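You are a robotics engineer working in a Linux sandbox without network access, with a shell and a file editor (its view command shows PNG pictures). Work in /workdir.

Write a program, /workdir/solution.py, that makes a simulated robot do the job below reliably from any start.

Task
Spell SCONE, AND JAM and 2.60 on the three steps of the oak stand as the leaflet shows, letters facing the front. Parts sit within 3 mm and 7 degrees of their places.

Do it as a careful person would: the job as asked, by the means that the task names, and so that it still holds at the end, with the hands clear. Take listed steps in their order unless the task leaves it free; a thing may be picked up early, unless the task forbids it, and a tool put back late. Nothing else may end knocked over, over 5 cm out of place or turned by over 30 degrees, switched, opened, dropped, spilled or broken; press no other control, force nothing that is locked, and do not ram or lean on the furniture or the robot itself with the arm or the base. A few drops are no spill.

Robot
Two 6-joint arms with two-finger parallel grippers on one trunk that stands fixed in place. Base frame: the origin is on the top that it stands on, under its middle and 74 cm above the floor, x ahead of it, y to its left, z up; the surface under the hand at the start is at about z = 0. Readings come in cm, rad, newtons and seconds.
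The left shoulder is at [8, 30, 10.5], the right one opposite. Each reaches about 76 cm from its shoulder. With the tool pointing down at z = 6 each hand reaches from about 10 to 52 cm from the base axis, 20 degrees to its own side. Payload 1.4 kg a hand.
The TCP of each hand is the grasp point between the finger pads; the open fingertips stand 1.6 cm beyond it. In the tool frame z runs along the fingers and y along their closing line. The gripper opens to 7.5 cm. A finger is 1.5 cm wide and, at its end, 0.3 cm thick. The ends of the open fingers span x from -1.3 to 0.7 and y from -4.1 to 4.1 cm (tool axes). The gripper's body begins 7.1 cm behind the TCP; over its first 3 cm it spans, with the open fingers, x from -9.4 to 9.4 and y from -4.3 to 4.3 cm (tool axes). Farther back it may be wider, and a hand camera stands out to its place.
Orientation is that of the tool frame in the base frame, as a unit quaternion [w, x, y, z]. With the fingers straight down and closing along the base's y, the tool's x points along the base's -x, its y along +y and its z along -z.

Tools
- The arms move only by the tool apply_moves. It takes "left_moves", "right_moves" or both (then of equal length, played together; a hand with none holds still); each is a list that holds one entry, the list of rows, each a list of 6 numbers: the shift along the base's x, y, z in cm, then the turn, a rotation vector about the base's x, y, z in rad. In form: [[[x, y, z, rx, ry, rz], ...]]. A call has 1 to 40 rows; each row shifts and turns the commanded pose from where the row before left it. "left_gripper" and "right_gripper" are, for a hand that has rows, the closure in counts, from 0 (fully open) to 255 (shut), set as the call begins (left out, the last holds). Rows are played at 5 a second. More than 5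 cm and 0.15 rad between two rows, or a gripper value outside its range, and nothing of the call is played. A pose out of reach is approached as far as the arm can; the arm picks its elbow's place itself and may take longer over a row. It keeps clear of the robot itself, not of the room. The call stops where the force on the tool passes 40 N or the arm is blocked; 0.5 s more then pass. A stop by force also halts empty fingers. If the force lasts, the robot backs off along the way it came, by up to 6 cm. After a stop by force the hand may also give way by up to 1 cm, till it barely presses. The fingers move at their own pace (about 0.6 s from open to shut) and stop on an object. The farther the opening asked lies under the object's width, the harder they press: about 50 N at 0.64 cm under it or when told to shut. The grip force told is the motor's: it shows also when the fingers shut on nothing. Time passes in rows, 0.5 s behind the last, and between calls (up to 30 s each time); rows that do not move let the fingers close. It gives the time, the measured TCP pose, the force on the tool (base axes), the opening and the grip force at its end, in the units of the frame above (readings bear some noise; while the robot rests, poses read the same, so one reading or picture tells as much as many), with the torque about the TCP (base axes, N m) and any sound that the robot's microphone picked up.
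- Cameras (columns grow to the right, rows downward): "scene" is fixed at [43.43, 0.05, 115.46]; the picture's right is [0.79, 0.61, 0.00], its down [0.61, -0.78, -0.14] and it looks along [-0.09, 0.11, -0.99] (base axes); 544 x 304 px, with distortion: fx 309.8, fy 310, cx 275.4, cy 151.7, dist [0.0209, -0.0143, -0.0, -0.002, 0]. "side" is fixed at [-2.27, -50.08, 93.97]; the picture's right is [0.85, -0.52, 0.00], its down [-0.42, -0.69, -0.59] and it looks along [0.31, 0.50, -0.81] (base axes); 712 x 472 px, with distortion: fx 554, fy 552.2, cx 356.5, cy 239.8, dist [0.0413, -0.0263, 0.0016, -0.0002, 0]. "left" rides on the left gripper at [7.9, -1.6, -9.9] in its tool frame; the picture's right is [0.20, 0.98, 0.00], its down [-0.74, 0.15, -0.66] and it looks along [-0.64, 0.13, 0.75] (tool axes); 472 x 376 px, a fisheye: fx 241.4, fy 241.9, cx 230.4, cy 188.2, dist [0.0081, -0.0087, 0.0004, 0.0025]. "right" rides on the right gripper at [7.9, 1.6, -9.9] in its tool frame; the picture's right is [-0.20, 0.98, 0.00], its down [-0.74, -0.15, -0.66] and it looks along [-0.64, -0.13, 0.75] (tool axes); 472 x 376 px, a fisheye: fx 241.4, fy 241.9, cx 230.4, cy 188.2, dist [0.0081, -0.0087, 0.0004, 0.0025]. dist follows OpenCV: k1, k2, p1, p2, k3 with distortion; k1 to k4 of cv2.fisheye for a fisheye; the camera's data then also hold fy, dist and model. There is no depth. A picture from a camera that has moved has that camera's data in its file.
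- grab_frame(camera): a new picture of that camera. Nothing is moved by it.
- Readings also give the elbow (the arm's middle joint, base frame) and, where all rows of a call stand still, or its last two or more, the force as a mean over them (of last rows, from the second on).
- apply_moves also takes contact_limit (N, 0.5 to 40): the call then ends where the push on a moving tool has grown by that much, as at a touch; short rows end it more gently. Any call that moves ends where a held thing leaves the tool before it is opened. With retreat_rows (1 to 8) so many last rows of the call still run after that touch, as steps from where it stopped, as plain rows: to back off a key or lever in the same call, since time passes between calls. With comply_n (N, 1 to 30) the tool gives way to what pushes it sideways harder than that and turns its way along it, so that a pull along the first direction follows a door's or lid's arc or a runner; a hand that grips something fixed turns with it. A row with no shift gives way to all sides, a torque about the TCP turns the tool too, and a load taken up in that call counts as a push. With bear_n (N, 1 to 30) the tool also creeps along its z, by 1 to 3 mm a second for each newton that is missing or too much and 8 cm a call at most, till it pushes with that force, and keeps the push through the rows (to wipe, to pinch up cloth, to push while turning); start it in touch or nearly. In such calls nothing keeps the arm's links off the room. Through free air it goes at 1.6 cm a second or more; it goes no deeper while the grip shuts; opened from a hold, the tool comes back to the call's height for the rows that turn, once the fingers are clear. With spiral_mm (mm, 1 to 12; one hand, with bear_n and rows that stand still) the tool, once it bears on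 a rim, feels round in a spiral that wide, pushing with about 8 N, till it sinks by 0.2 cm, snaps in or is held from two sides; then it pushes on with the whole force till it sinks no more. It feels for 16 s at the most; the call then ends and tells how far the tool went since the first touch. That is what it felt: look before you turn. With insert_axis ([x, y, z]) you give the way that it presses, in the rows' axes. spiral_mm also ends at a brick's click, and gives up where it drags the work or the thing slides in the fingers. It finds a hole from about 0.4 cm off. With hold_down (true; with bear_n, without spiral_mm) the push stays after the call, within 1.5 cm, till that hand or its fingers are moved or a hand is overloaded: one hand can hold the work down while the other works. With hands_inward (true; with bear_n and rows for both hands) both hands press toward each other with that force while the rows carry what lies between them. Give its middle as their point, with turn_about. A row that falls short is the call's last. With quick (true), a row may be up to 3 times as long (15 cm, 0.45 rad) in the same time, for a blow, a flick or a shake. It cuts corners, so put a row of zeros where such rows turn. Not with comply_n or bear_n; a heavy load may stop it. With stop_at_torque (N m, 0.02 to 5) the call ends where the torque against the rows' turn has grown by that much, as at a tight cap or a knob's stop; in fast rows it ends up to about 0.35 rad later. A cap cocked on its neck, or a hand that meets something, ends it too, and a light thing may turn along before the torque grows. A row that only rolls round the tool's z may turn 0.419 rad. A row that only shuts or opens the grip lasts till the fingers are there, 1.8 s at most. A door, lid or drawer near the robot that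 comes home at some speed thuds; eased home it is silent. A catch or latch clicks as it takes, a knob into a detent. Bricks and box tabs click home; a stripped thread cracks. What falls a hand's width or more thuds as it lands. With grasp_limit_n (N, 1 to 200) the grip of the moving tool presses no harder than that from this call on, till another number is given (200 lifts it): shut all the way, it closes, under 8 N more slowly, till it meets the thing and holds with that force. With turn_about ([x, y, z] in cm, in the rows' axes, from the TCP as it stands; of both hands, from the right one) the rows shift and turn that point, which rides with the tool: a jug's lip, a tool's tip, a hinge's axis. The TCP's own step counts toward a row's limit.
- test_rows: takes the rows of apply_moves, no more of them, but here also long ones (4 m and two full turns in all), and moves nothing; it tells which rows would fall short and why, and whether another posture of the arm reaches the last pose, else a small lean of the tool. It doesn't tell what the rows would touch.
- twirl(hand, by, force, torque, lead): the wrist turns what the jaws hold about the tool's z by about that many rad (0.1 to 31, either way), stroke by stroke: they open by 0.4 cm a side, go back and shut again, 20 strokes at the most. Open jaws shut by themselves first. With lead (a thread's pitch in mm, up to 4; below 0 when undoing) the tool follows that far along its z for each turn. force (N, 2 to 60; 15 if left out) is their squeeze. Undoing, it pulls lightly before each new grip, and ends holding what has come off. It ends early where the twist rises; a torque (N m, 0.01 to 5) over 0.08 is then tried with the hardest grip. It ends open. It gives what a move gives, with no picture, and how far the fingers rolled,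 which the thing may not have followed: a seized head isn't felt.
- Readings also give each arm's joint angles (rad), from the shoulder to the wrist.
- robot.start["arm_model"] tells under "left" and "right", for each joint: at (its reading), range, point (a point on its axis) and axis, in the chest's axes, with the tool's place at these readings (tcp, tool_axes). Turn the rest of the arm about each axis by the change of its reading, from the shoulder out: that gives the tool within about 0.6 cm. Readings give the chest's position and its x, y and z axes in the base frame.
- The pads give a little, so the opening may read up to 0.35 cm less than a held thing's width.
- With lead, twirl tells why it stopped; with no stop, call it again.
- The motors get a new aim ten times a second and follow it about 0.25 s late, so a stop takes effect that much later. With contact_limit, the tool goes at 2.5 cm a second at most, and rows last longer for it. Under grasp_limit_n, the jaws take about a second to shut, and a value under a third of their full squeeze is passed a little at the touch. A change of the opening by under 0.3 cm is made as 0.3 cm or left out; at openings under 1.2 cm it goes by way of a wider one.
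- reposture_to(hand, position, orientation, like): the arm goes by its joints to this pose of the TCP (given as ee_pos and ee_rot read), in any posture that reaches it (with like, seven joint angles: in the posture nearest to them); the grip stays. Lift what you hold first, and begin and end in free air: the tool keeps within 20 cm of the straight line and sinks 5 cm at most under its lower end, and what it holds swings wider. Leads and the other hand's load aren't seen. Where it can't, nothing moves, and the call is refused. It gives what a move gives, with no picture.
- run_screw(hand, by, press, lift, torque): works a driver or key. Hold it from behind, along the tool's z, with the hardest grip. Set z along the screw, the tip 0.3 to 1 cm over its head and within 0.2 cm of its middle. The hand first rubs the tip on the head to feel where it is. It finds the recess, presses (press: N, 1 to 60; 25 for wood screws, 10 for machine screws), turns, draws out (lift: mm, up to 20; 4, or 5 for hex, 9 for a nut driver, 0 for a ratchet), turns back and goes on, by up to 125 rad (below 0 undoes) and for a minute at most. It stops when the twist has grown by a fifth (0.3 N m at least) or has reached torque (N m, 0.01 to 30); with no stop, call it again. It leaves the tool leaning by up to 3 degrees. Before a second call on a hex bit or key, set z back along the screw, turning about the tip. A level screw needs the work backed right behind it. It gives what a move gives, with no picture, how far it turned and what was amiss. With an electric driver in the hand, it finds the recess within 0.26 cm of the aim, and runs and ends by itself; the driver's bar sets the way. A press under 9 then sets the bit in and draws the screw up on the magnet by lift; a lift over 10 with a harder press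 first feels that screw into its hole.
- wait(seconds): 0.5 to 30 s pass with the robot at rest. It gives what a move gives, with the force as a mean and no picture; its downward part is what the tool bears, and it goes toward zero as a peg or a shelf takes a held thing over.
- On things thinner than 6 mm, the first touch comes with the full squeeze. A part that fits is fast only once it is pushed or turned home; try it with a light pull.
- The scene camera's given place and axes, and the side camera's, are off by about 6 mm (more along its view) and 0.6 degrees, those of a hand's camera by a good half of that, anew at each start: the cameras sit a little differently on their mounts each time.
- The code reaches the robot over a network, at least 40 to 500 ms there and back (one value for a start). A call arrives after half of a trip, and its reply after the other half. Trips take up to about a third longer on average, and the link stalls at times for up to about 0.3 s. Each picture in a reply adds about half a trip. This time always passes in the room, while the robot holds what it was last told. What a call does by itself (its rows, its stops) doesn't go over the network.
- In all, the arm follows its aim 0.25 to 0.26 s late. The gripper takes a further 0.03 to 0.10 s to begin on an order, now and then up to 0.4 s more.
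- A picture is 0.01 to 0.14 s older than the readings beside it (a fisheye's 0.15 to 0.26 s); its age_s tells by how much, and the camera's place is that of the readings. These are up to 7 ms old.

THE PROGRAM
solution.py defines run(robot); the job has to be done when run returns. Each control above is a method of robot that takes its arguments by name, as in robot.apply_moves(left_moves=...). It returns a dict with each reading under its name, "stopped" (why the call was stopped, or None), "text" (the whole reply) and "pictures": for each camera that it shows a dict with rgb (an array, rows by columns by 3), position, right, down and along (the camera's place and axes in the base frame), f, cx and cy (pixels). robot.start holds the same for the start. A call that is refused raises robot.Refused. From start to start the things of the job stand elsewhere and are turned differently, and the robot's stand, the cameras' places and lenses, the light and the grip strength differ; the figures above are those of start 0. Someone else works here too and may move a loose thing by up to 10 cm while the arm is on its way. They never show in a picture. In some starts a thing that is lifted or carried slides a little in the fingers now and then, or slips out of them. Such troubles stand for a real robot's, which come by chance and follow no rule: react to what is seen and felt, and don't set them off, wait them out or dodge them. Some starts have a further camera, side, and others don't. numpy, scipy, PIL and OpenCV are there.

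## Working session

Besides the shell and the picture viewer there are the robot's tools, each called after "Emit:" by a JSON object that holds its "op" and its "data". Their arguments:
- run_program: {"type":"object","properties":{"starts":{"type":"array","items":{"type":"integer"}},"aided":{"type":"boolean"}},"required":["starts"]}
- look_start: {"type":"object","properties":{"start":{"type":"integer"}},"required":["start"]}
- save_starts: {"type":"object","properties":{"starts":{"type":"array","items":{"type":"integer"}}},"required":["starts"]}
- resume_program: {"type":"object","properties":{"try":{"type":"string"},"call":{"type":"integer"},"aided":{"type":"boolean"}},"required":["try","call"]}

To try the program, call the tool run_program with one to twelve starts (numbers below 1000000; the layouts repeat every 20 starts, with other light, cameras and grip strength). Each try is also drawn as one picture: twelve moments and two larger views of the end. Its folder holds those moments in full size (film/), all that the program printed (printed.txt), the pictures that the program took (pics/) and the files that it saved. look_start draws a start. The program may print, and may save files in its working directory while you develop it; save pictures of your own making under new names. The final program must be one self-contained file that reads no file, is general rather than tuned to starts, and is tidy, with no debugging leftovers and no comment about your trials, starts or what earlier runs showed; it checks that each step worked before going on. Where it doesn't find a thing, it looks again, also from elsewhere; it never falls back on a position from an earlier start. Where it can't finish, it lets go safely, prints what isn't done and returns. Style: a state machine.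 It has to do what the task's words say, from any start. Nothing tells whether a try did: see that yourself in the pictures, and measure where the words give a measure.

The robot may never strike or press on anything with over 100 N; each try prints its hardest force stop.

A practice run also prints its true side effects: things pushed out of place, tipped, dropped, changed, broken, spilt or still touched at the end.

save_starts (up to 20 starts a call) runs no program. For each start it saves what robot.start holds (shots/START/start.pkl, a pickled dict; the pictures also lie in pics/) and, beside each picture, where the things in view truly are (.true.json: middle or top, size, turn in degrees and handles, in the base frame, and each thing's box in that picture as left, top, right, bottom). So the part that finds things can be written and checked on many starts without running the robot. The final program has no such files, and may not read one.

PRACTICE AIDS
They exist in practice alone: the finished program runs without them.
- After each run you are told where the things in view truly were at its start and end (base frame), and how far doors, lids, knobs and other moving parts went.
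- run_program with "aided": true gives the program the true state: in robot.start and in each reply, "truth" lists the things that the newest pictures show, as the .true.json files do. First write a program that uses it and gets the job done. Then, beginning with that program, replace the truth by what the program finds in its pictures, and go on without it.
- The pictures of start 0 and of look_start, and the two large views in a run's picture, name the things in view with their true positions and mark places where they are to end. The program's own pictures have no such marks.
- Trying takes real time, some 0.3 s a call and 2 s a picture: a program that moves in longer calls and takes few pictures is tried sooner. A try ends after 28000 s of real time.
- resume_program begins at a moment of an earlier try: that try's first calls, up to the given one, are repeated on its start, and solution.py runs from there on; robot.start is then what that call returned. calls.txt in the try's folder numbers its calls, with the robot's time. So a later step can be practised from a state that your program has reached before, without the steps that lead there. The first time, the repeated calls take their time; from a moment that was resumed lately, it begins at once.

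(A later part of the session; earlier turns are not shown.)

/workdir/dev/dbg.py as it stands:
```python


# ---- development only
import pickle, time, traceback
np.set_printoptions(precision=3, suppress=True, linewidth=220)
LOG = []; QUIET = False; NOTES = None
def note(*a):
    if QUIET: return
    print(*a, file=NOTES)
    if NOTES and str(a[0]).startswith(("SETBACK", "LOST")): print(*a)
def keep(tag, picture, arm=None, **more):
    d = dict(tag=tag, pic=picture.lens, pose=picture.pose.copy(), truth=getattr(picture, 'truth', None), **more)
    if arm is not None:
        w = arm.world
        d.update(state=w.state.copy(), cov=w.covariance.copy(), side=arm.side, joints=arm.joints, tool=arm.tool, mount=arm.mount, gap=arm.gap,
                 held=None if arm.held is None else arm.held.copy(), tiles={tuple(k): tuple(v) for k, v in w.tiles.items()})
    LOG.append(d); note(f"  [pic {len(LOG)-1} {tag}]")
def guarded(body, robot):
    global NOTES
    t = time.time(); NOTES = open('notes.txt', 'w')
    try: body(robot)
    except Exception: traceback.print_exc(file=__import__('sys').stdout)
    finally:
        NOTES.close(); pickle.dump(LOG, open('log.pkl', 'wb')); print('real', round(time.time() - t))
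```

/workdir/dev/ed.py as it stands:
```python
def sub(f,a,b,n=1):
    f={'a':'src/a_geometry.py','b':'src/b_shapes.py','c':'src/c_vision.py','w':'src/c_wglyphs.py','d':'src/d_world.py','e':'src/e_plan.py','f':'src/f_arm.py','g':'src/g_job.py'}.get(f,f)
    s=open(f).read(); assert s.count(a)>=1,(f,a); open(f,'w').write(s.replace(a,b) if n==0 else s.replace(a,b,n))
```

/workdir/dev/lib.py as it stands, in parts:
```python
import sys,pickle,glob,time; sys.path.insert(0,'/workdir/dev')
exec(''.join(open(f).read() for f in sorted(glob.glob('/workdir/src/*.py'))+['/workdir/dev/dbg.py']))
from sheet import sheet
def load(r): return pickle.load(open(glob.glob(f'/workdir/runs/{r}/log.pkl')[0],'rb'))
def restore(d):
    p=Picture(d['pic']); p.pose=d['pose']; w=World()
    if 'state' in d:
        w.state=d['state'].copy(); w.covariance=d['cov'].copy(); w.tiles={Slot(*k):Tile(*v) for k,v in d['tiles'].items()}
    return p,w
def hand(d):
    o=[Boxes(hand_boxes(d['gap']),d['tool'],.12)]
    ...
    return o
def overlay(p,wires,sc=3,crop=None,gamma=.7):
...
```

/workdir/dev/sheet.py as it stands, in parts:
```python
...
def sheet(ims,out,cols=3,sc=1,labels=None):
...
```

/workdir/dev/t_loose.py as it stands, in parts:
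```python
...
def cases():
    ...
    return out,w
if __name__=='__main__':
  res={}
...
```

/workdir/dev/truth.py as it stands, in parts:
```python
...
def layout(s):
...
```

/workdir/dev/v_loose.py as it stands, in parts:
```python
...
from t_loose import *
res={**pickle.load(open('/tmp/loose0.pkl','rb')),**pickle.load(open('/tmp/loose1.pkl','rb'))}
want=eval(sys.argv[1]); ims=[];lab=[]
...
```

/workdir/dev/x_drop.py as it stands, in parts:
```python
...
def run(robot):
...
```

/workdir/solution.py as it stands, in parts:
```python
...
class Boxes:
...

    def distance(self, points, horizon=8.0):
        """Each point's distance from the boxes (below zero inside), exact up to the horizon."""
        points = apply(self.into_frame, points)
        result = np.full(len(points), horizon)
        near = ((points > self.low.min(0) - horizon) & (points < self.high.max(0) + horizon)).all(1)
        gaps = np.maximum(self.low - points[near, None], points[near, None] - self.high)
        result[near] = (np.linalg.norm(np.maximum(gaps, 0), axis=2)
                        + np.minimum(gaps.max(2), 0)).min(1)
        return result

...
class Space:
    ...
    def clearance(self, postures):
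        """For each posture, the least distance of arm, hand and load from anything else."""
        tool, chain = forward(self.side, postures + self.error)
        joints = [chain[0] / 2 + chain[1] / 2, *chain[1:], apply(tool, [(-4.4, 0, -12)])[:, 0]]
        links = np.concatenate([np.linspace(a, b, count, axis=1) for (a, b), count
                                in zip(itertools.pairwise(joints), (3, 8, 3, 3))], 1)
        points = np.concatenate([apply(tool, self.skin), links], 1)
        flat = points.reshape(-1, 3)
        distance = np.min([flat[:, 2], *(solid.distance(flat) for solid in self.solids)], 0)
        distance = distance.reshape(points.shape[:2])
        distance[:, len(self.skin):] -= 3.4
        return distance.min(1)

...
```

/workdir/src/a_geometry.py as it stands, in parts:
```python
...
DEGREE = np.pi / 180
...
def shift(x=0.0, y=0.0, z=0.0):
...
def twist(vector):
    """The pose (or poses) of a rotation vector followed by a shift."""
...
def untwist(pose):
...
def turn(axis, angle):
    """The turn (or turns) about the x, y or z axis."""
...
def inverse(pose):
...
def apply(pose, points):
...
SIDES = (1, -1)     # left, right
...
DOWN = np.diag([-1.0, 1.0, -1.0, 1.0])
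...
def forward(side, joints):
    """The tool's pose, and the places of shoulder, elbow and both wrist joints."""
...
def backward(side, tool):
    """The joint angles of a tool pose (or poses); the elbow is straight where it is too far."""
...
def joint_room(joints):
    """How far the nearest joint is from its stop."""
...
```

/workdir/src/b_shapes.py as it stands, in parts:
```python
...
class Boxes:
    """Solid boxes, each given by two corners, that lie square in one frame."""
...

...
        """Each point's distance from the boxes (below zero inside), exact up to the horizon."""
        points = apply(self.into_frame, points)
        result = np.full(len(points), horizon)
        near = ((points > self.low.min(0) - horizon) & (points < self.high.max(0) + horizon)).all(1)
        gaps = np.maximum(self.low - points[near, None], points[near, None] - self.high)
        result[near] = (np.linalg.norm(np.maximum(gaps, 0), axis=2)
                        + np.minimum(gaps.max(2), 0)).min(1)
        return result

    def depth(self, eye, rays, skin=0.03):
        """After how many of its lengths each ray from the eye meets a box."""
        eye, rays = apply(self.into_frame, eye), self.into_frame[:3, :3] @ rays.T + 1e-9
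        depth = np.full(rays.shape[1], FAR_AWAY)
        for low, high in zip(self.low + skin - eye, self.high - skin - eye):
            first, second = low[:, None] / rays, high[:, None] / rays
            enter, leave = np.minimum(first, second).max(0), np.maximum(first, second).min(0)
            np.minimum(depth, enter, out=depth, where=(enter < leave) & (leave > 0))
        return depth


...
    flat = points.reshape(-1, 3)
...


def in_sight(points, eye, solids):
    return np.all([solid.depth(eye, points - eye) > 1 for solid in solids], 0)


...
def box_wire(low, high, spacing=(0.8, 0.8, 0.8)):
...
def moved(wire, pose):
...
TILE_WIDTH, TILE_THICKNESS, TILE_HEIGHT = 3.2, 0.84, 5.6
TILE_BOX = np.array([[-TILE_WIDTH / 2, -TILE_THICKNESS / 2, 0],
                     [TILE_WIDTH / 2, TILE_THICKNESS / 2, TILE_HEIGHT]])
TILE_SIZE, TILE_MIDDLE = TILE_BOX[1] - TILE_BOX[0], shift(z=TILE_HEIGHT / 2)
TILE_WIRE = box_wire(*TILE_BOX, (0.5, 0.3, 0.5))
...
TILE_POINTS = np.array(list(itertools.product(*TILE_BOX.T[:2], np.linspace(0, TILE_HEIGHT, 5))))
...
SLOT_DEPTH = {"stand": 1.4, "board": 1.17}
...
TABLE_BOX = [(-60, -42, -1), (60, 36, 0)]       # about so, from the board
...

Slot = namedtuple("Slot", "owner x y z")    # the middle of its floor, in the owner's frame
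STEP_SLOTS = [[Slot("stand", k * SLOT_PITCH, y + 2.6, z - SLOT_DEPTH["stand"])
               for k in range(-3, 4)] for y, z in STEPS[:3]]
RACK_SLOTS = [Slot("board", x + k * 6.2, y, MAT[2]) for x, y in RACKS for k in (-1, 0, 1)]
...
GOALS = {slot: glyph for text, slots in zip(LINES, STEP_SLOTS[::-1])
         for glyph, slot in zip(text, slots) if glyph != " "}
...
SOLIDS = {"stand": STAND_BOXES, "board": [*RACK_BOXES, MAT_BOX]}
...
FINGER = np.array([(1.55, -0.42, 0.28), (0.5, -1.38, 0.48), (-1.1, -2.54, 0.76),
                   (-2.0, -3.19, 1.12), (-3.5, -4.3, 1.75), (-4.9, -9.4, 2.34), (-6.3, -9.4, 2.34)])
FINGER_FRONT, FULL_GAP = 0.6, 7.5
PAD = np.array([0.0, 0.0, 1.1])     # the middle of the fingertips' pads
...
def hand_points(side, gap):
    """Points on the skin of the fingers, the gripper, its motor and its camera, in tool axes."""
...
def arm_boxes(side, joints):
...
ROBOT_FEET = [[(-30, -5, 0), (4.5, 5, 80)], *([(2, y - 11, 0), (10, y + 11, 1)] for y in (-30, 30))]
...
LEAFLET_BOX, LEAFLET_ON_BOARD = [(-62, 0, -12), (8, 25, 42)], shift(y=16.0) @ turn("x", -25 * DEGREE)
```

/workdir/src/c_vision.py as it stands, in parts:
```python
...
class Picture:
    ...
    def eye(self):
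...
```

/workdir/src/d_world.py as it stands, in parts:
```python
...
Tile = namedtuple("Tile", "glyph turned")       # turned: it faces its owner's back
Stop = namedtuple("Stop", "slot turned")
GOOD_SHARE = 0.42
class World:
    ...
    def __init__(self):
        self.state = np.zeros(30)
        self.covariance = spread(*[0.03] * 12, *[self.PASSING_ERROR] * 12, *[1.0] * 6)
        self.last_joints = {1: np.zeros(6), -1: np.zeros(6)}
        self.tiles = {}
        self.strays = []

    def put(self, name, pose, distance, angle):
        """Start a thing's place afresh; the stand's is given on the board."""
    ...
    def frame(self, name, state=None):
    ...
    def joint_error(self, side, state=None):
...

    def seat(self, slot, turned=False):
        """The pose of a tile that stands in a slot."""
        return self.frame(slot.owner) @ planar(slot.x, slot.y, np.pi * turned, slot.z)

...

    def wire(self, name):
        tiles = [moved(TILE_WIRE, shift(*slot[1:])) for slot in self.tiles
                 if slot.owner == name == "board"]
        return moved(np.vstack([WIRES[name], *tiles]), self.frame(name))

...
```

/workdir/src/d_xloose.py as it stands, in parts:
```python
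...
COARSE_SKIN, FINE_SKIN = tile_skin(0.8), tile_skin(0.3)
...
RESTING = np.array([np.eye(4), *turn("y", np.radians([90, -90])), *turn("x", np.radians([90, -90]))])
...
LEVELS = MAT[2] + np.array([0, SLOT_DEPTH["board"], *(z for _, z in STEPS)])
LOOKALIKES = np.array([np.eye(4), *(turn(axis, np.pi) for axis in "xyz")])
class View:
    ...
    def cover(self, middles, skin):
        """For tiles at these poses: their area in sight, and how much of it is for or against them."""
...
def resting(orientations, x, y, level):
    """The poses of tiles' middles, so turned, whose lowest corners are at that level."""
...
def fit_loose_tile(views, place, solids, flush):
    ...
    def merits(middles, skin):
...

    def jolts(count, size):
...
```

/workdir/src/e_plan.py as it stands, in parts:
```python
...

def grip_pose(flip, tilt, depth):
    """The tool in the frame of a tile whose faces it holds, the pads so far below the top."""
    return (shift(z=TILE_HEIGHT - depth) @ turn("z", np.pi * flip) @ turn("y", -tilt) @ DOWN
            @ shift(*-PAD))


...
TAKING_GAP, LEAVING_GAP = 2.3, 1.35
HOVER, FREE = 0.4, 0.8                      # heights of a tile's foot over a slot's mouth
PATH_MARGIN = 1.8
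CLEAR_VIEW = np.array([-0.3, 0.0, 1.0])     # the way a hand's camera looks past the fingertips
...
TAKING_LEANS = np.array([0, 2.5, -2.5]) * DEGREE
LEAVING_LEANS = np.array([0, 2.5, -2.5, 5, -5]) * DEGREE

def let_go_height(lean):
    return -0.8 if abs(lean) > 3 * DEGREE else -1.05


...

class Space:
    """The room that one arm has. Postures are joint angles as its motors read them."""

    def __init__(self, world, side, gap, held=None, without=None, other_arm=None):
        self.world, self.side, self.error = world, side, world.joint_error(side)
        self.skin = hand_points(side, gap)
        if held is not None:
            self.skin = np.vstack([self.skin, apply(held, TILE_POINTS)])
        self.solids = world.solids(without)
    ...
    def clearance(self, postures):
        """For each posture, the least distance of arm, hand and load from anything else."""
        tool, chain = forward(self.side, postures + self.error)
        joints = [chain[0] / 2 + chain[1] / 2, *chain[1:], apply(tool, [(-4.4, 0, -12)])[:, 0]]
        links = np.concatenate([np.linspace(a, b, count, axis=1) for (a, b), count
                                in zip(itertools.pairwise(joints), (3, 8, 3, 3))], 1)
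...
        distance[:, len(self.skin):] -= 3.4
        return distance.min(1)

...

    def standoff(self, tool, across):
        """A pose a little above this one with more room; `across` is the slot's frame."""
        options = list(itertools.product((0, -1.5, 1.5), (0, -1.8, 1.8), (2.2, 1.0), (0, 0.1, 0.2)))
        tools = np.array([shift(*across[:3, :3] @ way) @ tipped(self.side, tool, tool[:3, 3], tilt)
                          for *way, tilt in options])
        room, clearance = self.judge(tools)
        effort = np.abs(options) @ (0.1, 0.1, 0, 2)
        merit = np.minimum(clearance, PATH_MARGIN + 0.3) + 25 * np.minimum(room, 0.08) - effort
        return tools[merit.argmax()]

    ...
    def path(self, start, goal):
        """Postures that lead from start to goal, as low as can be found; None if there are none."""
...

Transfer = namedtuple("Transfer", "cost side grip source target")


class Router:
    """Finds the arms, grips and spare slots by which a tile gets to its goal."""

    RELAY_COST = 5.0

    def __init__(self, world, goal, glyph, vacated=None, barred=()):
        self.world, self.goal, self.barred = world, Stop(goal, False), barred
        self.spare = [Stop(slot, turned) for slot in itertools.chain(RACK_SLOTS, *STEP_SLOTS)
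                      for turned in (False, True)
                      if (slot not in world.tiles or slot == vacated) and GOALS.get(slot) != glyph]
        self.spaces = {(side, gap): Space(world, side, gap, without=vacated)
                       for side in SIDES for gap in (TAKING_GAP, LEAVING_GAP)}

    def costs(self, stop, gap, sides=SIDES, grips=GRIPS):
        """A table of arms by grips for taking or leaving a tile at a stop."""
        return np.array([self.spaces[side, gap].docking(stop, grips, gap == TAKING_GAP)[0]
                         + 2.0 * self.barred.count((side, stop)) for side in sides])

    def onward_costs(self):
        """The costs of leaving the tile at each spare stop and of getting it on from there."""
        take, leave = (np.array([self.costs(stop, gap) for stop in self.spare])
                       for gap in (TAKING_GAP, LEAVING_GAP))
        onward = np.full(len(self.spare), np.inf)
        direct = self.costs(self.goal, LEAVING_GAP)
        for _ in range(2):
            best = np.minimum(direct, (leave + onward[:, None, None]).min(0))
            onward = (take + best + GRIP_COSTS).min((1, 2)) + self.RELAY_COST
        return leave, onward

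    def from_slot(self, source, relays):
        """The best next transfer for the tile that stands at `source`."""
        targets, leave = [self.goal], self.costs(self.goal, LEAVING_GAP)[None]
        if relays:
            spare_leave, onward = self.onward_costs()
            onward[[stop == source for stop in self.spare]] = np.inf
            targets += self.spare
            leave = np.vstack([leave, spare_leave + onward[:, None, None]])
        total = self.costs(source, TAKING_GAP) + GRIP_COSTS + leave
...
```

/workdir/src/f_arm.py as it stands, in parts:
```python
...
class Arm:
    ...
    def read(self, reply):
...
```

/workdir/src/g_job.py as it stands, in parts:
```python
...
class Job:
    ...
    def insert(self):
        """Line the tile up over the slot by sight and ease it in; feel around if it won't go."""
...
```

```bash
cd /workdir && cat > /tmp/e.py <<'EOF'
import sys; sys.path.insert(0,'dev')
from ed import sub
sub('src/d_xloose.py','''        points = apply(middles @ inverse(TILE_MIDDLE), TILE_POINTS)
        flat = points.reshape(-1, 3)
        gaps = np.min([flat[:, 2], *(solid.distance(flat, 2.0) for solid in solids)], 0)
        gaps = np.abs(gaps.reshape(points.shape[:2]).min(1))
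        return sum(view.cover(middles, skin)[1] - 5 * gaps for view in views)
''','''        points = apply(middles, np.vstack([COARSE_SKIN[0], TILE_POINTS - TILE_MIDDLE[:3, 3]]))
        gaps = distance_to(solids, points, 2.0)
        halves = (points - middles[:, None, :3, 3]) @ COMPASS.T > 0
        unsupported = np.where(halves, gaps[..., None], 2.0).min(1).max(1)
        flaws = np.maximum(unsupported - 0.1, 0) - np.minimum(gaps.min(1), 0)
        return sum(view.cover(middles, skin)[1] - 5 * flaws for view in views)
''')
sub('src/d_xloose.py','LEVELS =','COMPASS = turn("z", np.arange(8) * np.pi / 4)[:, :3, 0]\nLEVELS =')
sub('b','''def in_sight(''','''def distance_to(solids, points, horizon=8.0):
    """The distances of a table of points from the nearest solid or the table top."""
    flat = points.reshape(-1, 3)
    distances = [flat[:, 2], *(solid.distance(flat, horizon) for solid in solids)]
    return np.min(distances, 0).reshape(points.shape[:-1])


def in_sight(''')
sub('b','def distance(self, points, horizon=8.0)','def distance(self, points, horizon)')
sub('e','''        points = np.concatenate([apply(tool, self.skin), links], 1)
        flat = points.reshape(-1, 3)
        distance = np.min([flat[:, 2], *(solid.distance(flat) for solid in self.solids)], 0)
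        distance = distance.reshape(points.shape[:2])
''','''        distance = distance_to(self.solids, np.concatenate([apply(tool, self.skin), links], 1))
''')
sub('dev/t_loose.py','<.85*','<.96*')
EOF
python3 /tmp/e.py; export OMP_NUM_THREADS=1 OPENBLAS_NUM_THREADS=1; time (python3 dev/t_loose.py 0 > /tmp/o0 2>&1 & python3 dev/t_loose.py 1 > /tmp/o1 2>&1; wait); sort -n -k1,1 -k2,2 /tmp/o0 /tmp/o1 | sed 's/area.*\]//'
```

```text
  print(r,c,ds[0]['name'][:9],'seed %.1f'%np.linalg.norm(seed-cen),'err',(pose[:3,3]-cen).round(2),'tilt %.0f/%.0f'%(np.degrees(np.arccos(abs(pose[2,2]))),min(tr['tilt'],180-tr['tilt'])),'yz %.2f'%abs(pose[2,1]),'m %.1f %.1f %.2f'%(A[0][1],A[1][1],A[0][1]/A[1][1]),'+.1)).round(1),'%.0f+%.0fs'%(t1-t,time.time()-t1),flush=True)
  print(r,c,ds[0]['name'][:9],'seed %.1f'%np.linalg.norm(seed-cen),'err',(pose[:3,3]-cen).round(2),'tilt %.0f/%.0f'%(np.degrees(np.arccos(abs(pose[2,2]))),min(tr['tilt'],180-tr['tilt'])),'yz %.2f'%abs(pose[2,1]),'m %.1f %.1f %.2f'%(A[0][1],A[1][1],A[0][1]/A[1][1]),'+.1)).round(1),'%.0f+%.0fs'%(t1-t,time.time()-t1),flush=True)
/workdir/dev/t_loose.py:28: RuntimeWarning: invalid value encountered in arccos
/workdir/dev/t_loose.py:28: RuntimeWarning: invalid value encountered in arccos
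40 1 letter s  seed 0.5 err [-0.05  0.07  0.02] tilt 90/90 yz 1.00 m 24.3 24.5 0.99  1+8s
40 2 letter c  seed 0.6 err [0.03 0.09 0.02] tilt 90/90 yz 1.00 m 44.9 45.3 0.99  1+10s
40 8 letter d  seed 0.7 err [ 1.92 -0.87  2.1 ] tilt 21/72 yz 0.13 m 14.2 15.2 0.93  1+8s
40 9 letter j  seed 1.2 err [-0.04  0.02  0.  ] tilt 0/0 yz 0.00 m 17.0 17.2 0.98  1+8s
40 10 letter a  seed 1.0 err [ 0.18 -0.1  -0.38] tilt 90/90 yz 1.00 m 41.6 42.7 0.97  1+10s
40 12 figure tw seed 0.5 err [-0.    0.09  0.02] tilt 90/90 yz 1.00 m 35.1 35.4 0.99  1+8s
40 13 figure si seed 0.8 err [ 1.3  -0.62  0.19] tilt 90/88 yz 1.00 m 43.1 44.1 0.98  1+8s
40 14 figure no seed 0.9 err [-0.07 -0.08  0.01] tilt 66/66 yz 0.90 m 18.7 31.3 0.60  0+7s
41 2 letter c  seed 0.2 err [0.02 0.05 0.02] tilt 90/90 yz 1.00 m 18.4 18.6 0.99  1+10s
41 3 letter o  seed 0.4 err [-0.02 -0.11  0.  ] tilt 90/90 yz 0.00 m 12.8 12.8 1.00  1+12s
41 5 letter e  seed 0.5 err [ 0.09 -0.06  0.  ] tilt 90/90 yz 0.00 m 18.7 19.1 0.98  1+7s
41 7 letter n  seed 1.4 err [ 0.04 -0.1   0.  ] tilt 0/0 yz 0.00 m 14.7 14.8 0.99  0+10s
41 8 letter d  seed 0.2 err [0.08 0.04 0.03] tilt 77/77 yz 0.97 m 24.6 28.6 0.86  1+8s
41 9 letter j  seed 1.8 err [ 0.08 -0.07  0.  ] tilt 0/0 yz 0.00 m 20.0 20.1 0.99  1+8s
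46 3 letter o  seed 1.0 err [-0.11 -0.11  1.43] tilt 7/0 yz 0.12 m 9.1 10.3 0.88  1+7s
46 8 letter d  seed 0.5 err [-0.07 -0.09  0.02] tilt 90/90 yz 1.00 m 29.1 29.5 0.99  0+3s
46 9 letter j  seed 0.6 err [ 0.05 -0.04  0.02] tilt 90/90 yz 1.00 m 29.3 29.7 0.98  0+8s
46 10 letter a  seed 0.4 err [0.02 0.01 0.  ] tilt 90/90 yz 0.00 m 19.3 19.5 0.99  1+5s
46 11 letter m  seed 0.6 err [ 0.04 -0.03  0.02] tilt 90/90 yz 1.00 m 27.2 27.2 1.00  0+6s
46 12 figure tw seed 0.5 err [-0.05 -0.02  0.02] tilt 90/90 yz 1.00 m 20.4 20.8 0.98  1+7s
46 13 figure si seed 0.1 err [-0.07 -0.05  0.12] tilt 61/61 yz 0.88 m 14.1 24.3 0.58  0+7s
46 14 figure no seed 1.7 err [ 0.06 -0.04  0.  ] tilt nan/0 yz 0.00 m 15.3 15.3 1.00  0+6s
52 1 letter s  seed 0.7 err [-0.06 -0.1   0.02] tilt 90/90 yz 1.00 m 25.9 26.0 1.00  1+4s
52 5 letter e  seed 0.2 err [-0.07  0.07  0.06] tilt 74/73 yz 0.96 m 23.9 39.5 0.61  0+9s
52 7 letter n  seed 0.6 err [-0.04 -0.05  0.02] tilt 90/90 yz 1.00 m 34.6 35.1 0.98  1+8s
52 10 letter a  seed 0.5 err [-0.06 -0.13  0.  ] tilt 90/90 yz 0.00 m 17.2 17.5 0.98  1+10s
52 12 figure tw seed 0.8 err [-0.15  0.12  0.02] tilt 90/90 yz 1.00 m 11.8 12.1 0.97  1+5s
52 13 figure si seed 1.4 err [-0.02  0.06  0.  ] tilt nan/0 yz 0.00 m 16.3 16.4 0.99  1+7s
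real	2m2.179s
user	3m38.251s
sys	0m13.634s
```

```bash
cd /workdir && cp -r src /tmp/src_before_recovery && cat > /tmp/e.py <<'EOF'
import sys; sys.path.insert(0,'dev')
from ed import sub
def cut(f,a,b,new):
    s=open(f).read(); i=s.index(a); j=s.index(b,i) if b else len(s); open(f,'w').write(s[:i]+new+s[j:])
sub('b','''Slot = namedtuple("Slot", "owner x y z")    # the middle of its floor, in the owner's frame
''','''
class Slot(namedtuple("Slot", "owner x y z")):
    """The middle of a slot's floor, in its owner's frame."""

    @property
    def pose(self):
        return shift(self.x, self.y, self.z)


class Spot:
    """The pose of a tile that lies loose; `sure` tells that its head and face are known."""

    owner = "board"

    def __init__(self, pose, sure=True):
        self.pose, self.sure = pose, sure


''')
cut('src/d_world.py','    def seat(self','    def wire(self','''    def seat(self, place, turned=False):
        """The pose of a tile in a slot or at a spot."""
        return self.frame(place.owner) @ place.pose @ turn("z", np.pi * turned)

    def over(self, stop, height, lean=0.0):
        """The pose of a tile whose foot is so high over a slot's mouth, leaning about that."""
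        return (self.seat(*stop) @ shift(z=SLOT_DEPTH[stop.place.owner]) @ turn("x", lean)
                @ shift(z=height))

    def clutter(self, without=None):
        """The tiles, the leaflet and the robot's own feet."""
        solids = [Boxes(ROBOT_FEET), Boxes(LEAFLET_BOX, self.frame("board") @ LEAFLET_ON_BOARD)]
        places = [place for place in self.tiles if place != without]
        solids += [Boxes(TILE_BOX, self.seat(place)) for place in places if isinstance(place, Spot)]
        for name in SOLIDS:
            tiles = [TILE_BOX + place[1:] for place in places
                     if isinstance(place, Slot) and place.owner == name]
            solids += [Boxes(tiles, self.frame(name))] if tiles else []
        return solids

    def solids(self, without=None):
        return [*(Boxes(SOLIDS[name], self.frame(name)) for name in SOLIDS), *self.clutter(without)]

''')
sub('d','''        tiles = [moved(TILE_WIRE, shift(*slot[1:])) for slot in self.tiles
                 if slot.owner == name == "board"]''','''        tiles = [moved(TILE_WIRE, slot.pose) for slot in RACK_SLOTS
                 if slot in self.tiles and name == "board"]''')
sub('d','namedtuple("Stop", "slot turned")','namedtuple("Stop", "place turned")')
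sub('d','        self.strays = []\n','')
cut('src/e_plan.py','def grip_pose','HOVER, FREE','''# A grip is the tool's pose in the frame of the tile that it holds.

def slot_grips():
    """The grips by the faces of a standing tile's head, and what speaks against each."""
    grips, costs = [], []
    for flip, tilt, depth in itertools.product((0, np.pi), range(-20, 46, 5), (1.0, 1.7)):
        grips.append(shift(z=TILE_HEIGHT - depth) @ turn("z", flip) @ turn("y", -tilt * DEGREE)
                     @ DOWN @ shift(*-PAD))
        costs.append((tilt - 5) ** 2 / 900 + 0.4 * (depth < 1.5))
    return np.array(grips), np.array(costs)


def loose_grips():
    """Grips from all round by a tile's faces, long edges or ends, and what speaks against each."""
    families = [(np.eye(4), itertools.product((-0.6, 0.6), [0], (-1.6, 0, 1.6))),
                (turn("z", np.pi / 2), [(0, 0, z) for z in (-1.8, 0, 1.8)]),
                (turn("x", np.pi / 2), [(x, 0, 0) for x in (-0.9, 0, 0.9)])]
    tips = np.array([(FINGER_FRONT, 0, FINGER[0, 0]), (FINGER[0, 1], 0, FINGER[0, 0])]) - PAD
    grips, costs = [], []
    for closing, anchors in families:
        for anchor, flip, angle in itertools.product(anchors, (0, np.pi), range(0, 360, 10)):
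            pads = closing @ turn("y", angle * DEGREE) @ turn("z", flip)
            through = np.copysign(1, pads[1, 2]) * (abs(pads[1, 1]) < 0.5)
            spare = TILE_THICKNESS / 2 - 0.15 - (through * apply(pads, tips)[:, 1]).max()
            grips.append(TILE_MIDDLE @ shift(*anchor) @ shift(y=through * spare) @ pads @ shift(*-PAD))
            costs.append(0.3 * np.linalg.norm(anchor))
    return np.array(grips), np.array(costs)


def width_in(grips):
    return np.abs(grips[..., :3, 1]) @ TILE_SIZE


def by_faces(grips):
    return width_in(grips) < 2 * TILE_THICKNESS


SLOT_GRIPS = slot_grips()
ALL_GRIPS = tuple(map(np.concatenate, zip(SLOT_GRIPS, loose_grips())))
TAKING_GAP, LEAVING_GAP = 2.3, 1.35
LOOSE_PLAY = 1.0                            # how much wider than a loose tile the fingers open
''')
sub('e','''def let_go_height''','''# Loose tiles are put down at these spots on the bare table, in front of the board or beside it.
SPOTS = [Spot(resting(turn("z", yaw) @ side, x, y, 0.0) @ inverse(TILE_MIDDLE))
         for x, y in ((-49, -6), (-15, -20), (15, -20), (49, -6))
         for yaw in np.arange(12) * np.pi / 6 for side in RESTING]
GRIP_ERRORS = np.array([*(shift(*PAD) @ turn("y", np.radians([-1.5, 1.5])) @ shift(*-PAD)),
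                        shift(z=-0.8), shift(z=-2.5)])


def let_go_height''')
cut('src/e_plan.py','class Space:','    def standoff','''def cramp(room):
    """What it costs to work with a joint so near its stop."""
    return np.where(room < 0.04, np.inf, (np.maximum(0.16 - room, 0) / 0.1) ** 2)


class Space:
    """The room that one arm has. Postures are joint angles as its motors read them."""

    def __init__(self, world, side, gap=0.0, held=None, without=None, other_arm=None):
        self.world, self.side, self.error, self.gap = world, side, world.joint_error(side), gap
        load = np.zeros((0, 3)) if held is None else apply(held, TILE_POINTS)
        self.skin = np.vstack([hand_points(side, 0.0), load])
        self.opening = np.vstack([hand_points(side, 1.0), load]) - self.skin
        self.solids = world.solids(without)
        if other_arm is not None:
            self.solids.append(Boxes(arm_boxes(-side, other_arm)))

    def posture(self, tool):
        return backward(self.side, tool) - self.error

    def tool(self, posture):
        return forward(self.side, posture + self.error)[0]

    def clearance(self, postures, gaps=None):
        """For each posture, the least distance of arm, hand and load from anything else."""
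        tool, chain = forward(self.side, postures + self.error)
        joints = [chain[0] / 2 + chain[1] / 2, *chain[1:], apply(tool, [(-4.4, 0, -12)])[:, 0]]
        links = np.concatenate([np.linspace(a, b, count, axis=1) for (a, b), count
                                in zip(itertools.pairwise(joints), (3, 8, 3, 3))], 1)
        skin = self.skin + np.multiply.outer(self.gap if gaps is None else gaps, self.opening)
        distance = distance_to(self.solids, np.concatenate([apply(tool, skin), links], 1))
        distance[:, len(self.skin):] -= 3.4
        return distance.min(1)

    def judge(self, tools, gaps=None):
        """Joint room and clearance at a table of tool poses."""
        shape = tools.shape[:-2]
        postures = self.posture(tools.reshape(-1, 4, 4))
        gaps = np.broadcast_to(self.gap if gaps is None else gaps, shape).ravel()
        room, clearance = joint_room(postures), np.full(len(postures), -9.0)
        if (room > 0).any():
            clearance[room > 0] = self.clearance(postures[room > 0], gaps[room > 0])
        return room.reshape(shape), clearance.reshape(shape)

    def docking(self, stop, grips, taking):
        """What it costs to work at a slot with each grip (inf: can't be done), and the best lean."""
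        leans, gap, least = (TAKING_LEANS, TAKING_GAP, 0.3) if taking else (LEAVING_LEANS, LEAVING_GAP, 0)
        tiles = np.array([[self.world.over(stop, height, lean)
                           for height in (let_go_height(lean), FREE)] for lean in leans])
        room, clearance = (v.min(2) for v in self.judge(tiles @ grips[:, None, None], gap))
        cost = cramp(room) + 2 * np.abs(leans) + 3 * np.maximum(least + 0.7 - clearance, 0) ** 2
        cost[clearance < least] = np.inf
        return cost.min(1), leans[cost.argmin(1)]

    def costs(self, stop, grips, taking):
        """What it costs to take or leave a tile at a stop with each grip."""
        costs, tools = np.full(len(grips), np.inf), self.world.seat(*stop) @ grips
        upright = self.world.seat(*stop)[2, 2] > 0.9
        fit = tools[:, 2, 2] < -0.55
        if isinstance(stop.place, Slot):
            fit &= by_faces(grips) & (apply(grips, [PAD])[:, 0, 2] > 3.2)
            if fit.any():
                costs[fit] = self.docking(stop, grips[fit], taking)[0]
            return costs
        fit &= by_faces(grips) | taking | (not upright)
        fit &= joint_room(self.posture(tools)) > 0.04
        if fit.any():
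            room, clearance = self.judge(tools[fit, None] @ GRIP_ERRORS,
                                         width_in(grips[fit, None]) + LOOSE_PLAY)
            costs[fit] = np.where(clearance.min(1) < 0.08, np.inf, cramp(room.min(1)) + tools[fit, 2, 2]
                                  + 1 + 5 * (np.maximum(0.8 - clearance, 0) ** 2).mean(1))
        return costs

''')
cut('src/e_plan.py','Transfer = ',None,'''Transfer = namedtuple("Transfer", "cost side grip source target")


class Router:
    """Finds the arms, grips and stopovers by which a tile gets to its goal."""

    STOPOVER_COST = 5.0

    def __init__(self, world, goal, source, barred):
        self.goal, self.source, self.barred = Stop(goal, False), source, barred
        vacated = source.place if source else None
        self.spaces = [Space(world, side, without=vacated) for side in SIDES]
        free = [slot for slot in itertools.chain(RACK_SLOTS, *STEP_SLOTS)
                if (slot not in world.tiles or slot == vacated) and GOALS.get(slot) != GOALS[goal]]
        self.slots = [Stop(slot, turned) for slot in free for turned in (False, True)]
        middles = np.array([(world.seat(spot) @ TILE_MIDDLE)[:3, 3] + (0, 0, 4) for spot in SPOTS])
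        self.spots = [Stop(spot, False) for spot, room
                      in zip(SPOTS, distance_to(self.spaces[0].solids, middles)) if room > 4.2]

    def costs(self, stops, grips, taking):
        """A table of stops by arms by grips; where a step has failed, it costs more."""
        return np.array([[space.costs(stop, grips, taking) + 4.0 * self.barred.count((space.side, stop))
                          for space in self.spaces] for stop in stops])

    def onward(self, stopovers, grips, grip_costs):
        """What it costs to get the tile from the goal itself and from each stopover to the goal."""
        stops = [self.goal, *stopovers]
        take, leave = (self.costs(stops, grips, taking) for taking in (True, False))
        take[[isinstance(stop.place, Slot) for stop in stops], :, len(SLOT_GRIPS[0]):] = np.inf
        onward = np.r_[0, np.full(len(stopovers), np.inf)]
        for _ in range(4):
            best = (leave + onward[:, None, None]).min(0)
            onward[1:] = (take + best + grip_costs).min((1, 2))[1:] + self.STOPOVER_COST
        return onward

    def transfer(self, grips, costs, sure, stopovers):
        """The best transfer, given what it costs each arm to have the tile in each grip.

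        It may lead to no stopover (0), to a spare slot (1) or to a spot as well (2).
        """
        usable = np.isfinite(costs).any(0)
        grips, costs = grips[usable], costs[:, usable]
        if not usable.any():
            return Transfer(np.inf, None, None, self.source, None)
        targets = [self.goal, *[[], self.slots, self.slots + self.spots][stopovers]]
        onward = self.onward(targets[1:], *(ALL_GRIPS if stopovers > 1 else SLOT_GRIPS))
        onward[[stop == self.source or not sure and stop.place.pose[2, 2] > 0.9
                for stop in targets]] = np.inf
        total = costs + self.costs(targets, grips, False) + onward[:, None, None]
        target, arm, grip = np.unravel_index(total.argmin(), total.shape)
        return Transfer(total.min(), SIDES[arm], grips[grip], self.source, targets[target])

    def from_source(self, stopovers):
        loose = isinstance(self.source.place, Spot)
        grips, grip_costs = ALL_GRIPS if loose else SLOT_GRIPS
        costs = self.costs([self.source], grips, True)[0] + grip_costs
        return self.transfer(grips, costs, not loose or self.source.place.sure, stopovers)

    def from_hand(self, side, grip, sure, stopovers):
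        costs = np.where(np.equal(SIDES, side), 0, np.inf)[:, None]
        return self.transfer(grip[None], costs, sure, stopovers)


def best_transfer(options):
    """The best of the transfers that `options` gives, with as few kinds of stopover as will do."""
    for stopovers, enough in enumerate((Router.STOPOVER_COST, 3 * Router.STOPOVER_COST, np.inf)):
        best = min(options(stopovers), key=lambda transfer: transfer.cost)
        if best.cost < enough:
            return best
    return None
''')
sub('dev/lib.py',"w.tiles={Slot(*k):Tile(*v) for k,v in d['tiles'].items()}","w.tiles={(Slot(*k) if len(k)==4 else Spot(twist(k))):Tile(*v) for k,v in d['tiles'].items()}")
sub('dev/dbg.py',"{tuple(k): tuple(v)","{tuple(k if isinstance(k, Slot) else untwist(k.pose)): tuple(v)")
EOF
python3 /tmp/e.py; cat > dev/t_rescue.py <<'EOF'
import sys; sys.path.insert(0,'dev')
from t_loose import *
res={**pickle.load(open('/tmp/loose0.pkl','rb')),**pickle.load(open('/tmp/loose1.pkl','rb'))}
def kind(p): a=np.abs(p[2,:3]); return 'EFU'[a.argmax()]+('' if a.max()>.999 else '~')
def story(w,goal,src):
    o=''
    for k in range(6):
        t=time.time(); R=Router(w,goal,src,[]); T=best_transfer(lambda n:[R.from_source(n)])
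        if T is None: return o+' NONE'
        tool=w.seat(*src)@T.grip; tool2=w.seat(*T.target)@T.grip; p=T.target.place
        o+=f" {'LR'[T.side<0]}{width_in(T.grip):.1f} {np.degrees(np.arccos(min(1,-tool[2,2]))):.0f}>{np.degrees(np.arccos(min(1,-tool2[2,2]))):.0f} c{T.cost:.1f} "+('GOAL' if p==goal else 'slot' if isinstance(p,Slot) else f'{kind(p.pose)}{p.pose[0,3]:.0f}')+f'({time.time()-t:.0f}s) |'
        w.tiles[p]=w.tiles.pop(src.place); src=T.target
        if isinstance(p,Slot): return o
    return o+' LOOP'
if __name__=='__main__':
  for k,(r,c,ds) in enumerate(cases()):
    if k%2!=int(sys.argv[1]) or (r,c) not in res: continue
    p,w=restore(ds[-1]); w.put('board',layout(r)[1],1,1); pose=res[r,c][0]@inverse(TILE_MIDDLE)
    sp=Spot(inverse(w.frame('board'))@pose); goal=list(GOALS)[c-1]; w.tiles[sp]=Tile(GOALS[goal],False)
    print(r,c,kind(pose),(sp.pose@TILE_MIDDLE)[:3,3].round(),story(w,goal,Stop(sp,False)),flush=True)
EOF
export OMP_NUM_THREADS=1 OPENBLAS_NUM_THREADS=1; time (timeout 550 python3 dev/t_rescue.py 0 > /tmp/o0 2>&1 & timeout 550 python3 dev/t_rescue.py 1 > /tmp/o1 2>&1; wait); sort -n -k1,1 -k2,2 /tmp/o0 /tmp/o1
```

```text
40 1 F [ 3. 10.  8.]  L5.6 50>40 c13.8 E-51(125s) | L0.8 50>40 c6.9 slot(12s) |
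40 2 F [-16.   6.   1.]  L3.2 10>10 c20.5 F-15(127s) | R5.6 50>40 c13.3 E50(136s) | R0.8 50>40 c6.6 slot(11s) |
40 8 U~ [-26.   5.   4.]  L0.8 7>20 c2.1 GOAL(0s) |
40 9 U [ 0. -5.  6.]  R0.8 5>5 c0.0 GOAL(1s) |
40 10 F [-17.   3.   1.]  L5.6 50>40 c12.8 E-51(128s) | L0.8 40>50 c5.9 slot(14s) |
40 13 F [27.  4.  3.]  R3.2 10>10 c18.9 F-15(121s) | L5.6 50>40 c12.7 E-51(121s) | L0.8 40>50 c5.7 slot(13s) |
41 2 F [-6. -5.  8.]  R5.6 50>40 c13.4 E50(130s) | R0.8 50>40 c8.5 slot(11s) |
real	9m10.013s
user	17m28.156s
sys	0m35.255s
```

```bash
cd /workdir && cat > /tmp/e.py <<'EOF'
import sys; sys.path.insert(0,'dev')
from ed import sub
def cut(f,a,b,new):
    s=open(f).read(); i=s.index(a); j=s.index(b,i) if b else len(s); open(f,'w').write(s[:i]+new+s[j:])
cut('src/b_shapes.py','    def distance(self','    def depth','''    def distance(self, points, horizon):
        """The distances of a table of points from the boxes (below zero inside), up to a horizon."""
        points = np.float32(np.tensordot(self.into_frame[:3, :3], points, (1, 2)))
        result, least, most = np.full(points.shape[1:], horizon), points.min(2), points.max(2)
        for low, high in np.float32([self.low, self.high] - self.into_frame[:3, 3]).swapaxes(0, 1):
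            near = ((most.T > low - horizon) & (least.T < high + horizon)).all(1)
            gaps = np.abs(points[:, near].T - (low + high) / 2) - (high - low) / 2
            outside = np.sqrt(np.square(np.maximum(gaps.T, 0)).sum(0))
            result[near] = np.minimum(result[near], outside + np.minimum(gaps.T.max(0), 0))
        return result

''')
cut('src/b_shapes.py','def distance_to','def in_sight','''def distance_to(solids, points, horizon=8.0):
    """The distances of a table of points from the nearest solid or the table top."""
    return np.min([points[..., 2], *(solid.distance(points, horizon) for solid in solids)], 0)


''')
sub('e','''    def clearance(self, postures, gaps=None):''','''    def clearance(self, postures, gaps=None, horizon=4.0):''')
sub('e','''        distance = distance_to(self.solids, np.concatenate([apply(tool, skin), links], 1))
        distance[:, len(self.skin):] -= 3.4
        return distance.min(1)''','''        return np.minimum(distance_to(self.solids, apply(tool, skin), horizon).min(1),
                          distance_to(self.solids, links, horizon + ARM_RADIUS).min(1) - ARM_RADIUS)''')
sub('e','def judge(self, tools, gaps=None):','def judge(self, tools, gaps=None, horizon=4.0):')
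sub('e','self.clearance(postures[room > 0], gaps[room > 0])','self.clearance(postures[room > 0], gaps[room > 0], horizon)')
sub('e','self.judge(tiles @ grips[:, None, None], gap))','self.judge(tiles @ grips[:, None, None], gap, 1.0))')
sub('e','width_in(grips[fit, None]) + LOOSE_PLAY)','width_in(grips[fit, None]) + LOOSE_PLAY, 1.0)')
sub('e','PATH_MARGIN = 1.8','PATH_MARGIN, ARM_RADIUS = 1.8, 3.4')
sub('e','distance_to(self.spaces[0].solids, middles))','distance_to(self.spaces[0].solids, middles[None])[0])')
EOF
python3 /tmp/e.py; cat > /tmp/p.py <<'EOF'
import sys; sys.path.insert(0,'dev')
from t_rescue import *
import cProfile,pstats
r,c,ds=next(cases()); p,w=restore(ds[-1]); w.put('board',layout(r)[1],1,1); pose=res[r,c][0]@inverse(TILE_MIDDLE)
sp=Spot(inverse(w.frame('board'))@pose); goal=list(GOALS)[c-1]; w.tiles[sp]=Tile(GOALS[goal],False)
R=Router(w,goal,Stop(sp,False),[])
cProfile.run('T=R.from_source(2)','/tmp/prof'); print(T.cost); pstats.Stats('/tmp/prof').sort_stats('cumtime').print_stats(12)
EOF
export OMP_NUM_THREADS=1 OPENBLAS_NUM_THREADS=1; python3 /tmp/p.py | cut -c1-110 | grep -v '^$'
```

```text
13.797947529187006
Wed Dec 30 22:07:03 2026    /tmp/prof
         1627346 function calls (1627338 primitive calls) in 13.777 seconds
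   Ordered by: cumulative time
   List reduced from 136 to 12 due to restriction <12>
   ncalls  tottime  percall  cumtime  percall filename:lineno(function)
        1    0.000    0.000   13.777   13.777 {built-in method builtins.exec}
        1    0.000    0.000   13.777   13.777 <string>:1(<module>)
        1    0.000    0.000   13.777   13.777 <string>:1112(from_source)
        4    0.013    0.003   13.771    3.443 <string>:1079(costs)
        1    0.000    0.000   13.761   13.761 <string>:1095(transfer)
     1700    0.210    0.000   13.754    0.008 <string>:936(costs)
        1    0.004    0.004   13.358   13.358 <string>:1084(onward)
        3    0.000    0.000   13.352    4.451 <string>:1087(<genexpr>)
      971    0.160    0.000   12.488    0.013 <string>:916(judge)
      967    0.354    0.000   11.982    0.012 <string>:906(clearance)
     1934    0.029    0.000    9.549    0.005 <string>:178(distance_to)
    11604    0.025    0.000    8.572    0.001 <string>:180(<genexpr>)
```

```bash
cd /workdir && export OMP_NUM_THREADS=1 OPENBLAS_NUM_THREADS=1; time (timeout 550 python3 dev/t_rescue.py 0 > /tmp/o0 2>&1 & timeout 550 python3 dev/t_rescue.py 1 > /tmp/o1 2>&1; wait); sort -n -k1,1 -k2,2 /tmp/o0 /tmp/o1 | sed 's/([0-9]*s)//g'
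```

```text
40 1 F [ 3. 10.  8.]  L5.6 50>40 c13.8 E-51 | L0.8 50>40 c6.9 slot |
40 2 F [-16.   6.   1.]  L3.2 10>10 c20.5 F-15 | R5.6 50>40 c13.3 E50 | R0.8 50>40 c6.6 slot |
40 8 U~ [-26.   5.   4.]  L0.8 7>20 c2.1 GOAL |
40 9 U [ 0. -5.  6.]  R0.8 5>5 c0.0 GOAL |
40 10 F [-17.   3.   1.]  L5.6 50>40 c12.8 E-51 | L0.8 40>50 c5.9 slot |
40 12 F [18.  4.  1.]  R3.2 40>40 c20.5 F-12 | L5.6 50>40 c12.7 E-51 | L0.8 40>50 c5.7 slot |
40 13 F [27.  4.  3.]  R3.2 10>10 c18.9 F-15 | L5.6 50>40 c12.7 E-51 | L0.8 40>50 c5.7 slot |
40 14 F~ [-5. -6.  3.]  L3.2 18>10 c15.7 F-52 | L5.6 50>40 c9.5 E-14 | L0.8 50>40 c2.1 GOAL |
41 2 F [-6. -5.  8.]  R5.6 50>40 c13.4 E50 | R0.8 50>40 c8.5 slot |
41 3 E [18. -1.  3.]  R5.6 10>10 c11.6 E12 | R0.8 40>50 c6.5 slot |
41 5 E [ 1. -1.  9.]  R5.6 50>50 c13.1 E12 | R0.8 40>50 c6.4 slot |
41 7 U [-17.  -7.   4.]  L0.8 20>20 c0.5 GOAL |
41 8 F~ [-29.   5.   2.]  L3.2 13>0 c18.8 F-15 | R5.6 50>40 c12.7 E47 | R5.6 0>0 c5.8 E-12 | L0.8 40>50 c0.8 GOAL |
41 9 U [-19.  -3.   4.]  L0.8 15>15 c0.2 GOAL |
46 3 U~ [ -1. -12.   6.]  L0.8 9>5 c5.6 slot |
46 8 F [-18. -21.   0.]  L5.6 10>10 c19.8 F-15 | L5.6 50>40 c12.7 E-50 | L0.8 40>50 c5.7 slot |
46 9 F [ 6. -6.  4.]  R5.6 50>40 c14.3 E47 | R5.6 0>0 c7.4 E-18 | R0.8 50>40 c2.4 GOAL |
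46 10 E [-17.  12.   3.]  L0.8 40>50 c6.2 slot |
46 11 F [-20. -12.   1.]  L5.6 50>40 c13.0 E-48 | L5.6 0>0 c5.8 E-48 | L0.8 40>50 c0.8 GOAL |
46 12 F [21. -5.  1.]  R5.6 10>10 c19.8 F-15 | L5.6 50>40 c12.7 E-50 | L0.8 40>50 c5.7 slot |
46 13 F~ [ 10. -10.   3.]  R3.2 19>10 c18.8 F15 | L5.6 50>40 c12.7 E-50 | L0.8 40>50 c5.7 slot |
46 14 U [28. -2.  4.]  R0.8 5>5 c0.0 GOAL |
52 1 F [30. 18.  0.]  R3.2 10>10 c20.4 F47 | R5.6 50>40 c13.2 E50 | R0.8 50>40 c9.3 slot |
52 5 F~ [-28.  -2.   2.]  L3.2 26>10 c20.2 F-46 | L5.6 50>40 c13.8 E-50 | L0.8 40>50 c7.3 slot |
52 7 F [-18. -12.   1.]  L3.2 10>10 c19.8 F-12 | L5.6 50>40 c12.7 E-50 | L0.8 40>50 c5.8 slot |
52 10 E [19. -3.  3.]  R0.8 40>50 c7.1 slot |
52 12 F [  0. -20.   0.]  L5.6 10>10 c19.8 F-12 | L5.6 50>40 c12.7 E-50 | L0.8 40>50 c5.7 slot |
52 13 U [16. -6.  4.]  R0.8 20>20 c0.6 GOAL |
real	4m34.183s
user	8m6.722s
sys	0m5.649s
```

```bash
cd /workdir && cat > /tmp/p.py <<'EOF'
import sys; sys.path.insert(0,'dev')
from lib import *
from truth import layout
ims=[];lab=[]
for s in range(20):
    st=pickle.load(open(f'shots/{s}/start.pkl','rb')); p=Picture(st['pictures']['side' if 'side' in st['pictures'] and 0 else 'scene']); S,B=layout(s)
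    ring=np.array([(x+5*np.cos(a),y+5*np.sin(a),0) for x,y in ((-49,-6),(-15,-20),(15,-20),(49,-6)) for a in np.arange(0,6.28,.2)])
    ws=[apply(B,ring)[:,None],moved(box_wire(*np.array(TABLE_BOX)*(1,1,0)+[[0,0,-.01],[0,0,0]],(2,2,2)),B)]
    im=overlay(p,ws,1); o=np.zeros((320,560,3),np.uint8); im=cv2.resize(im,(560,int(560*im.shape[0]/im.shape[1])))[:320]; o[:im.shape[0]]=im; ims.append(o); lab.append(str(s))
sheet(ims,'v/a.png',4,.85,lab)
EOF
python3 /tmp/p.py
```

```text
(no output)
```

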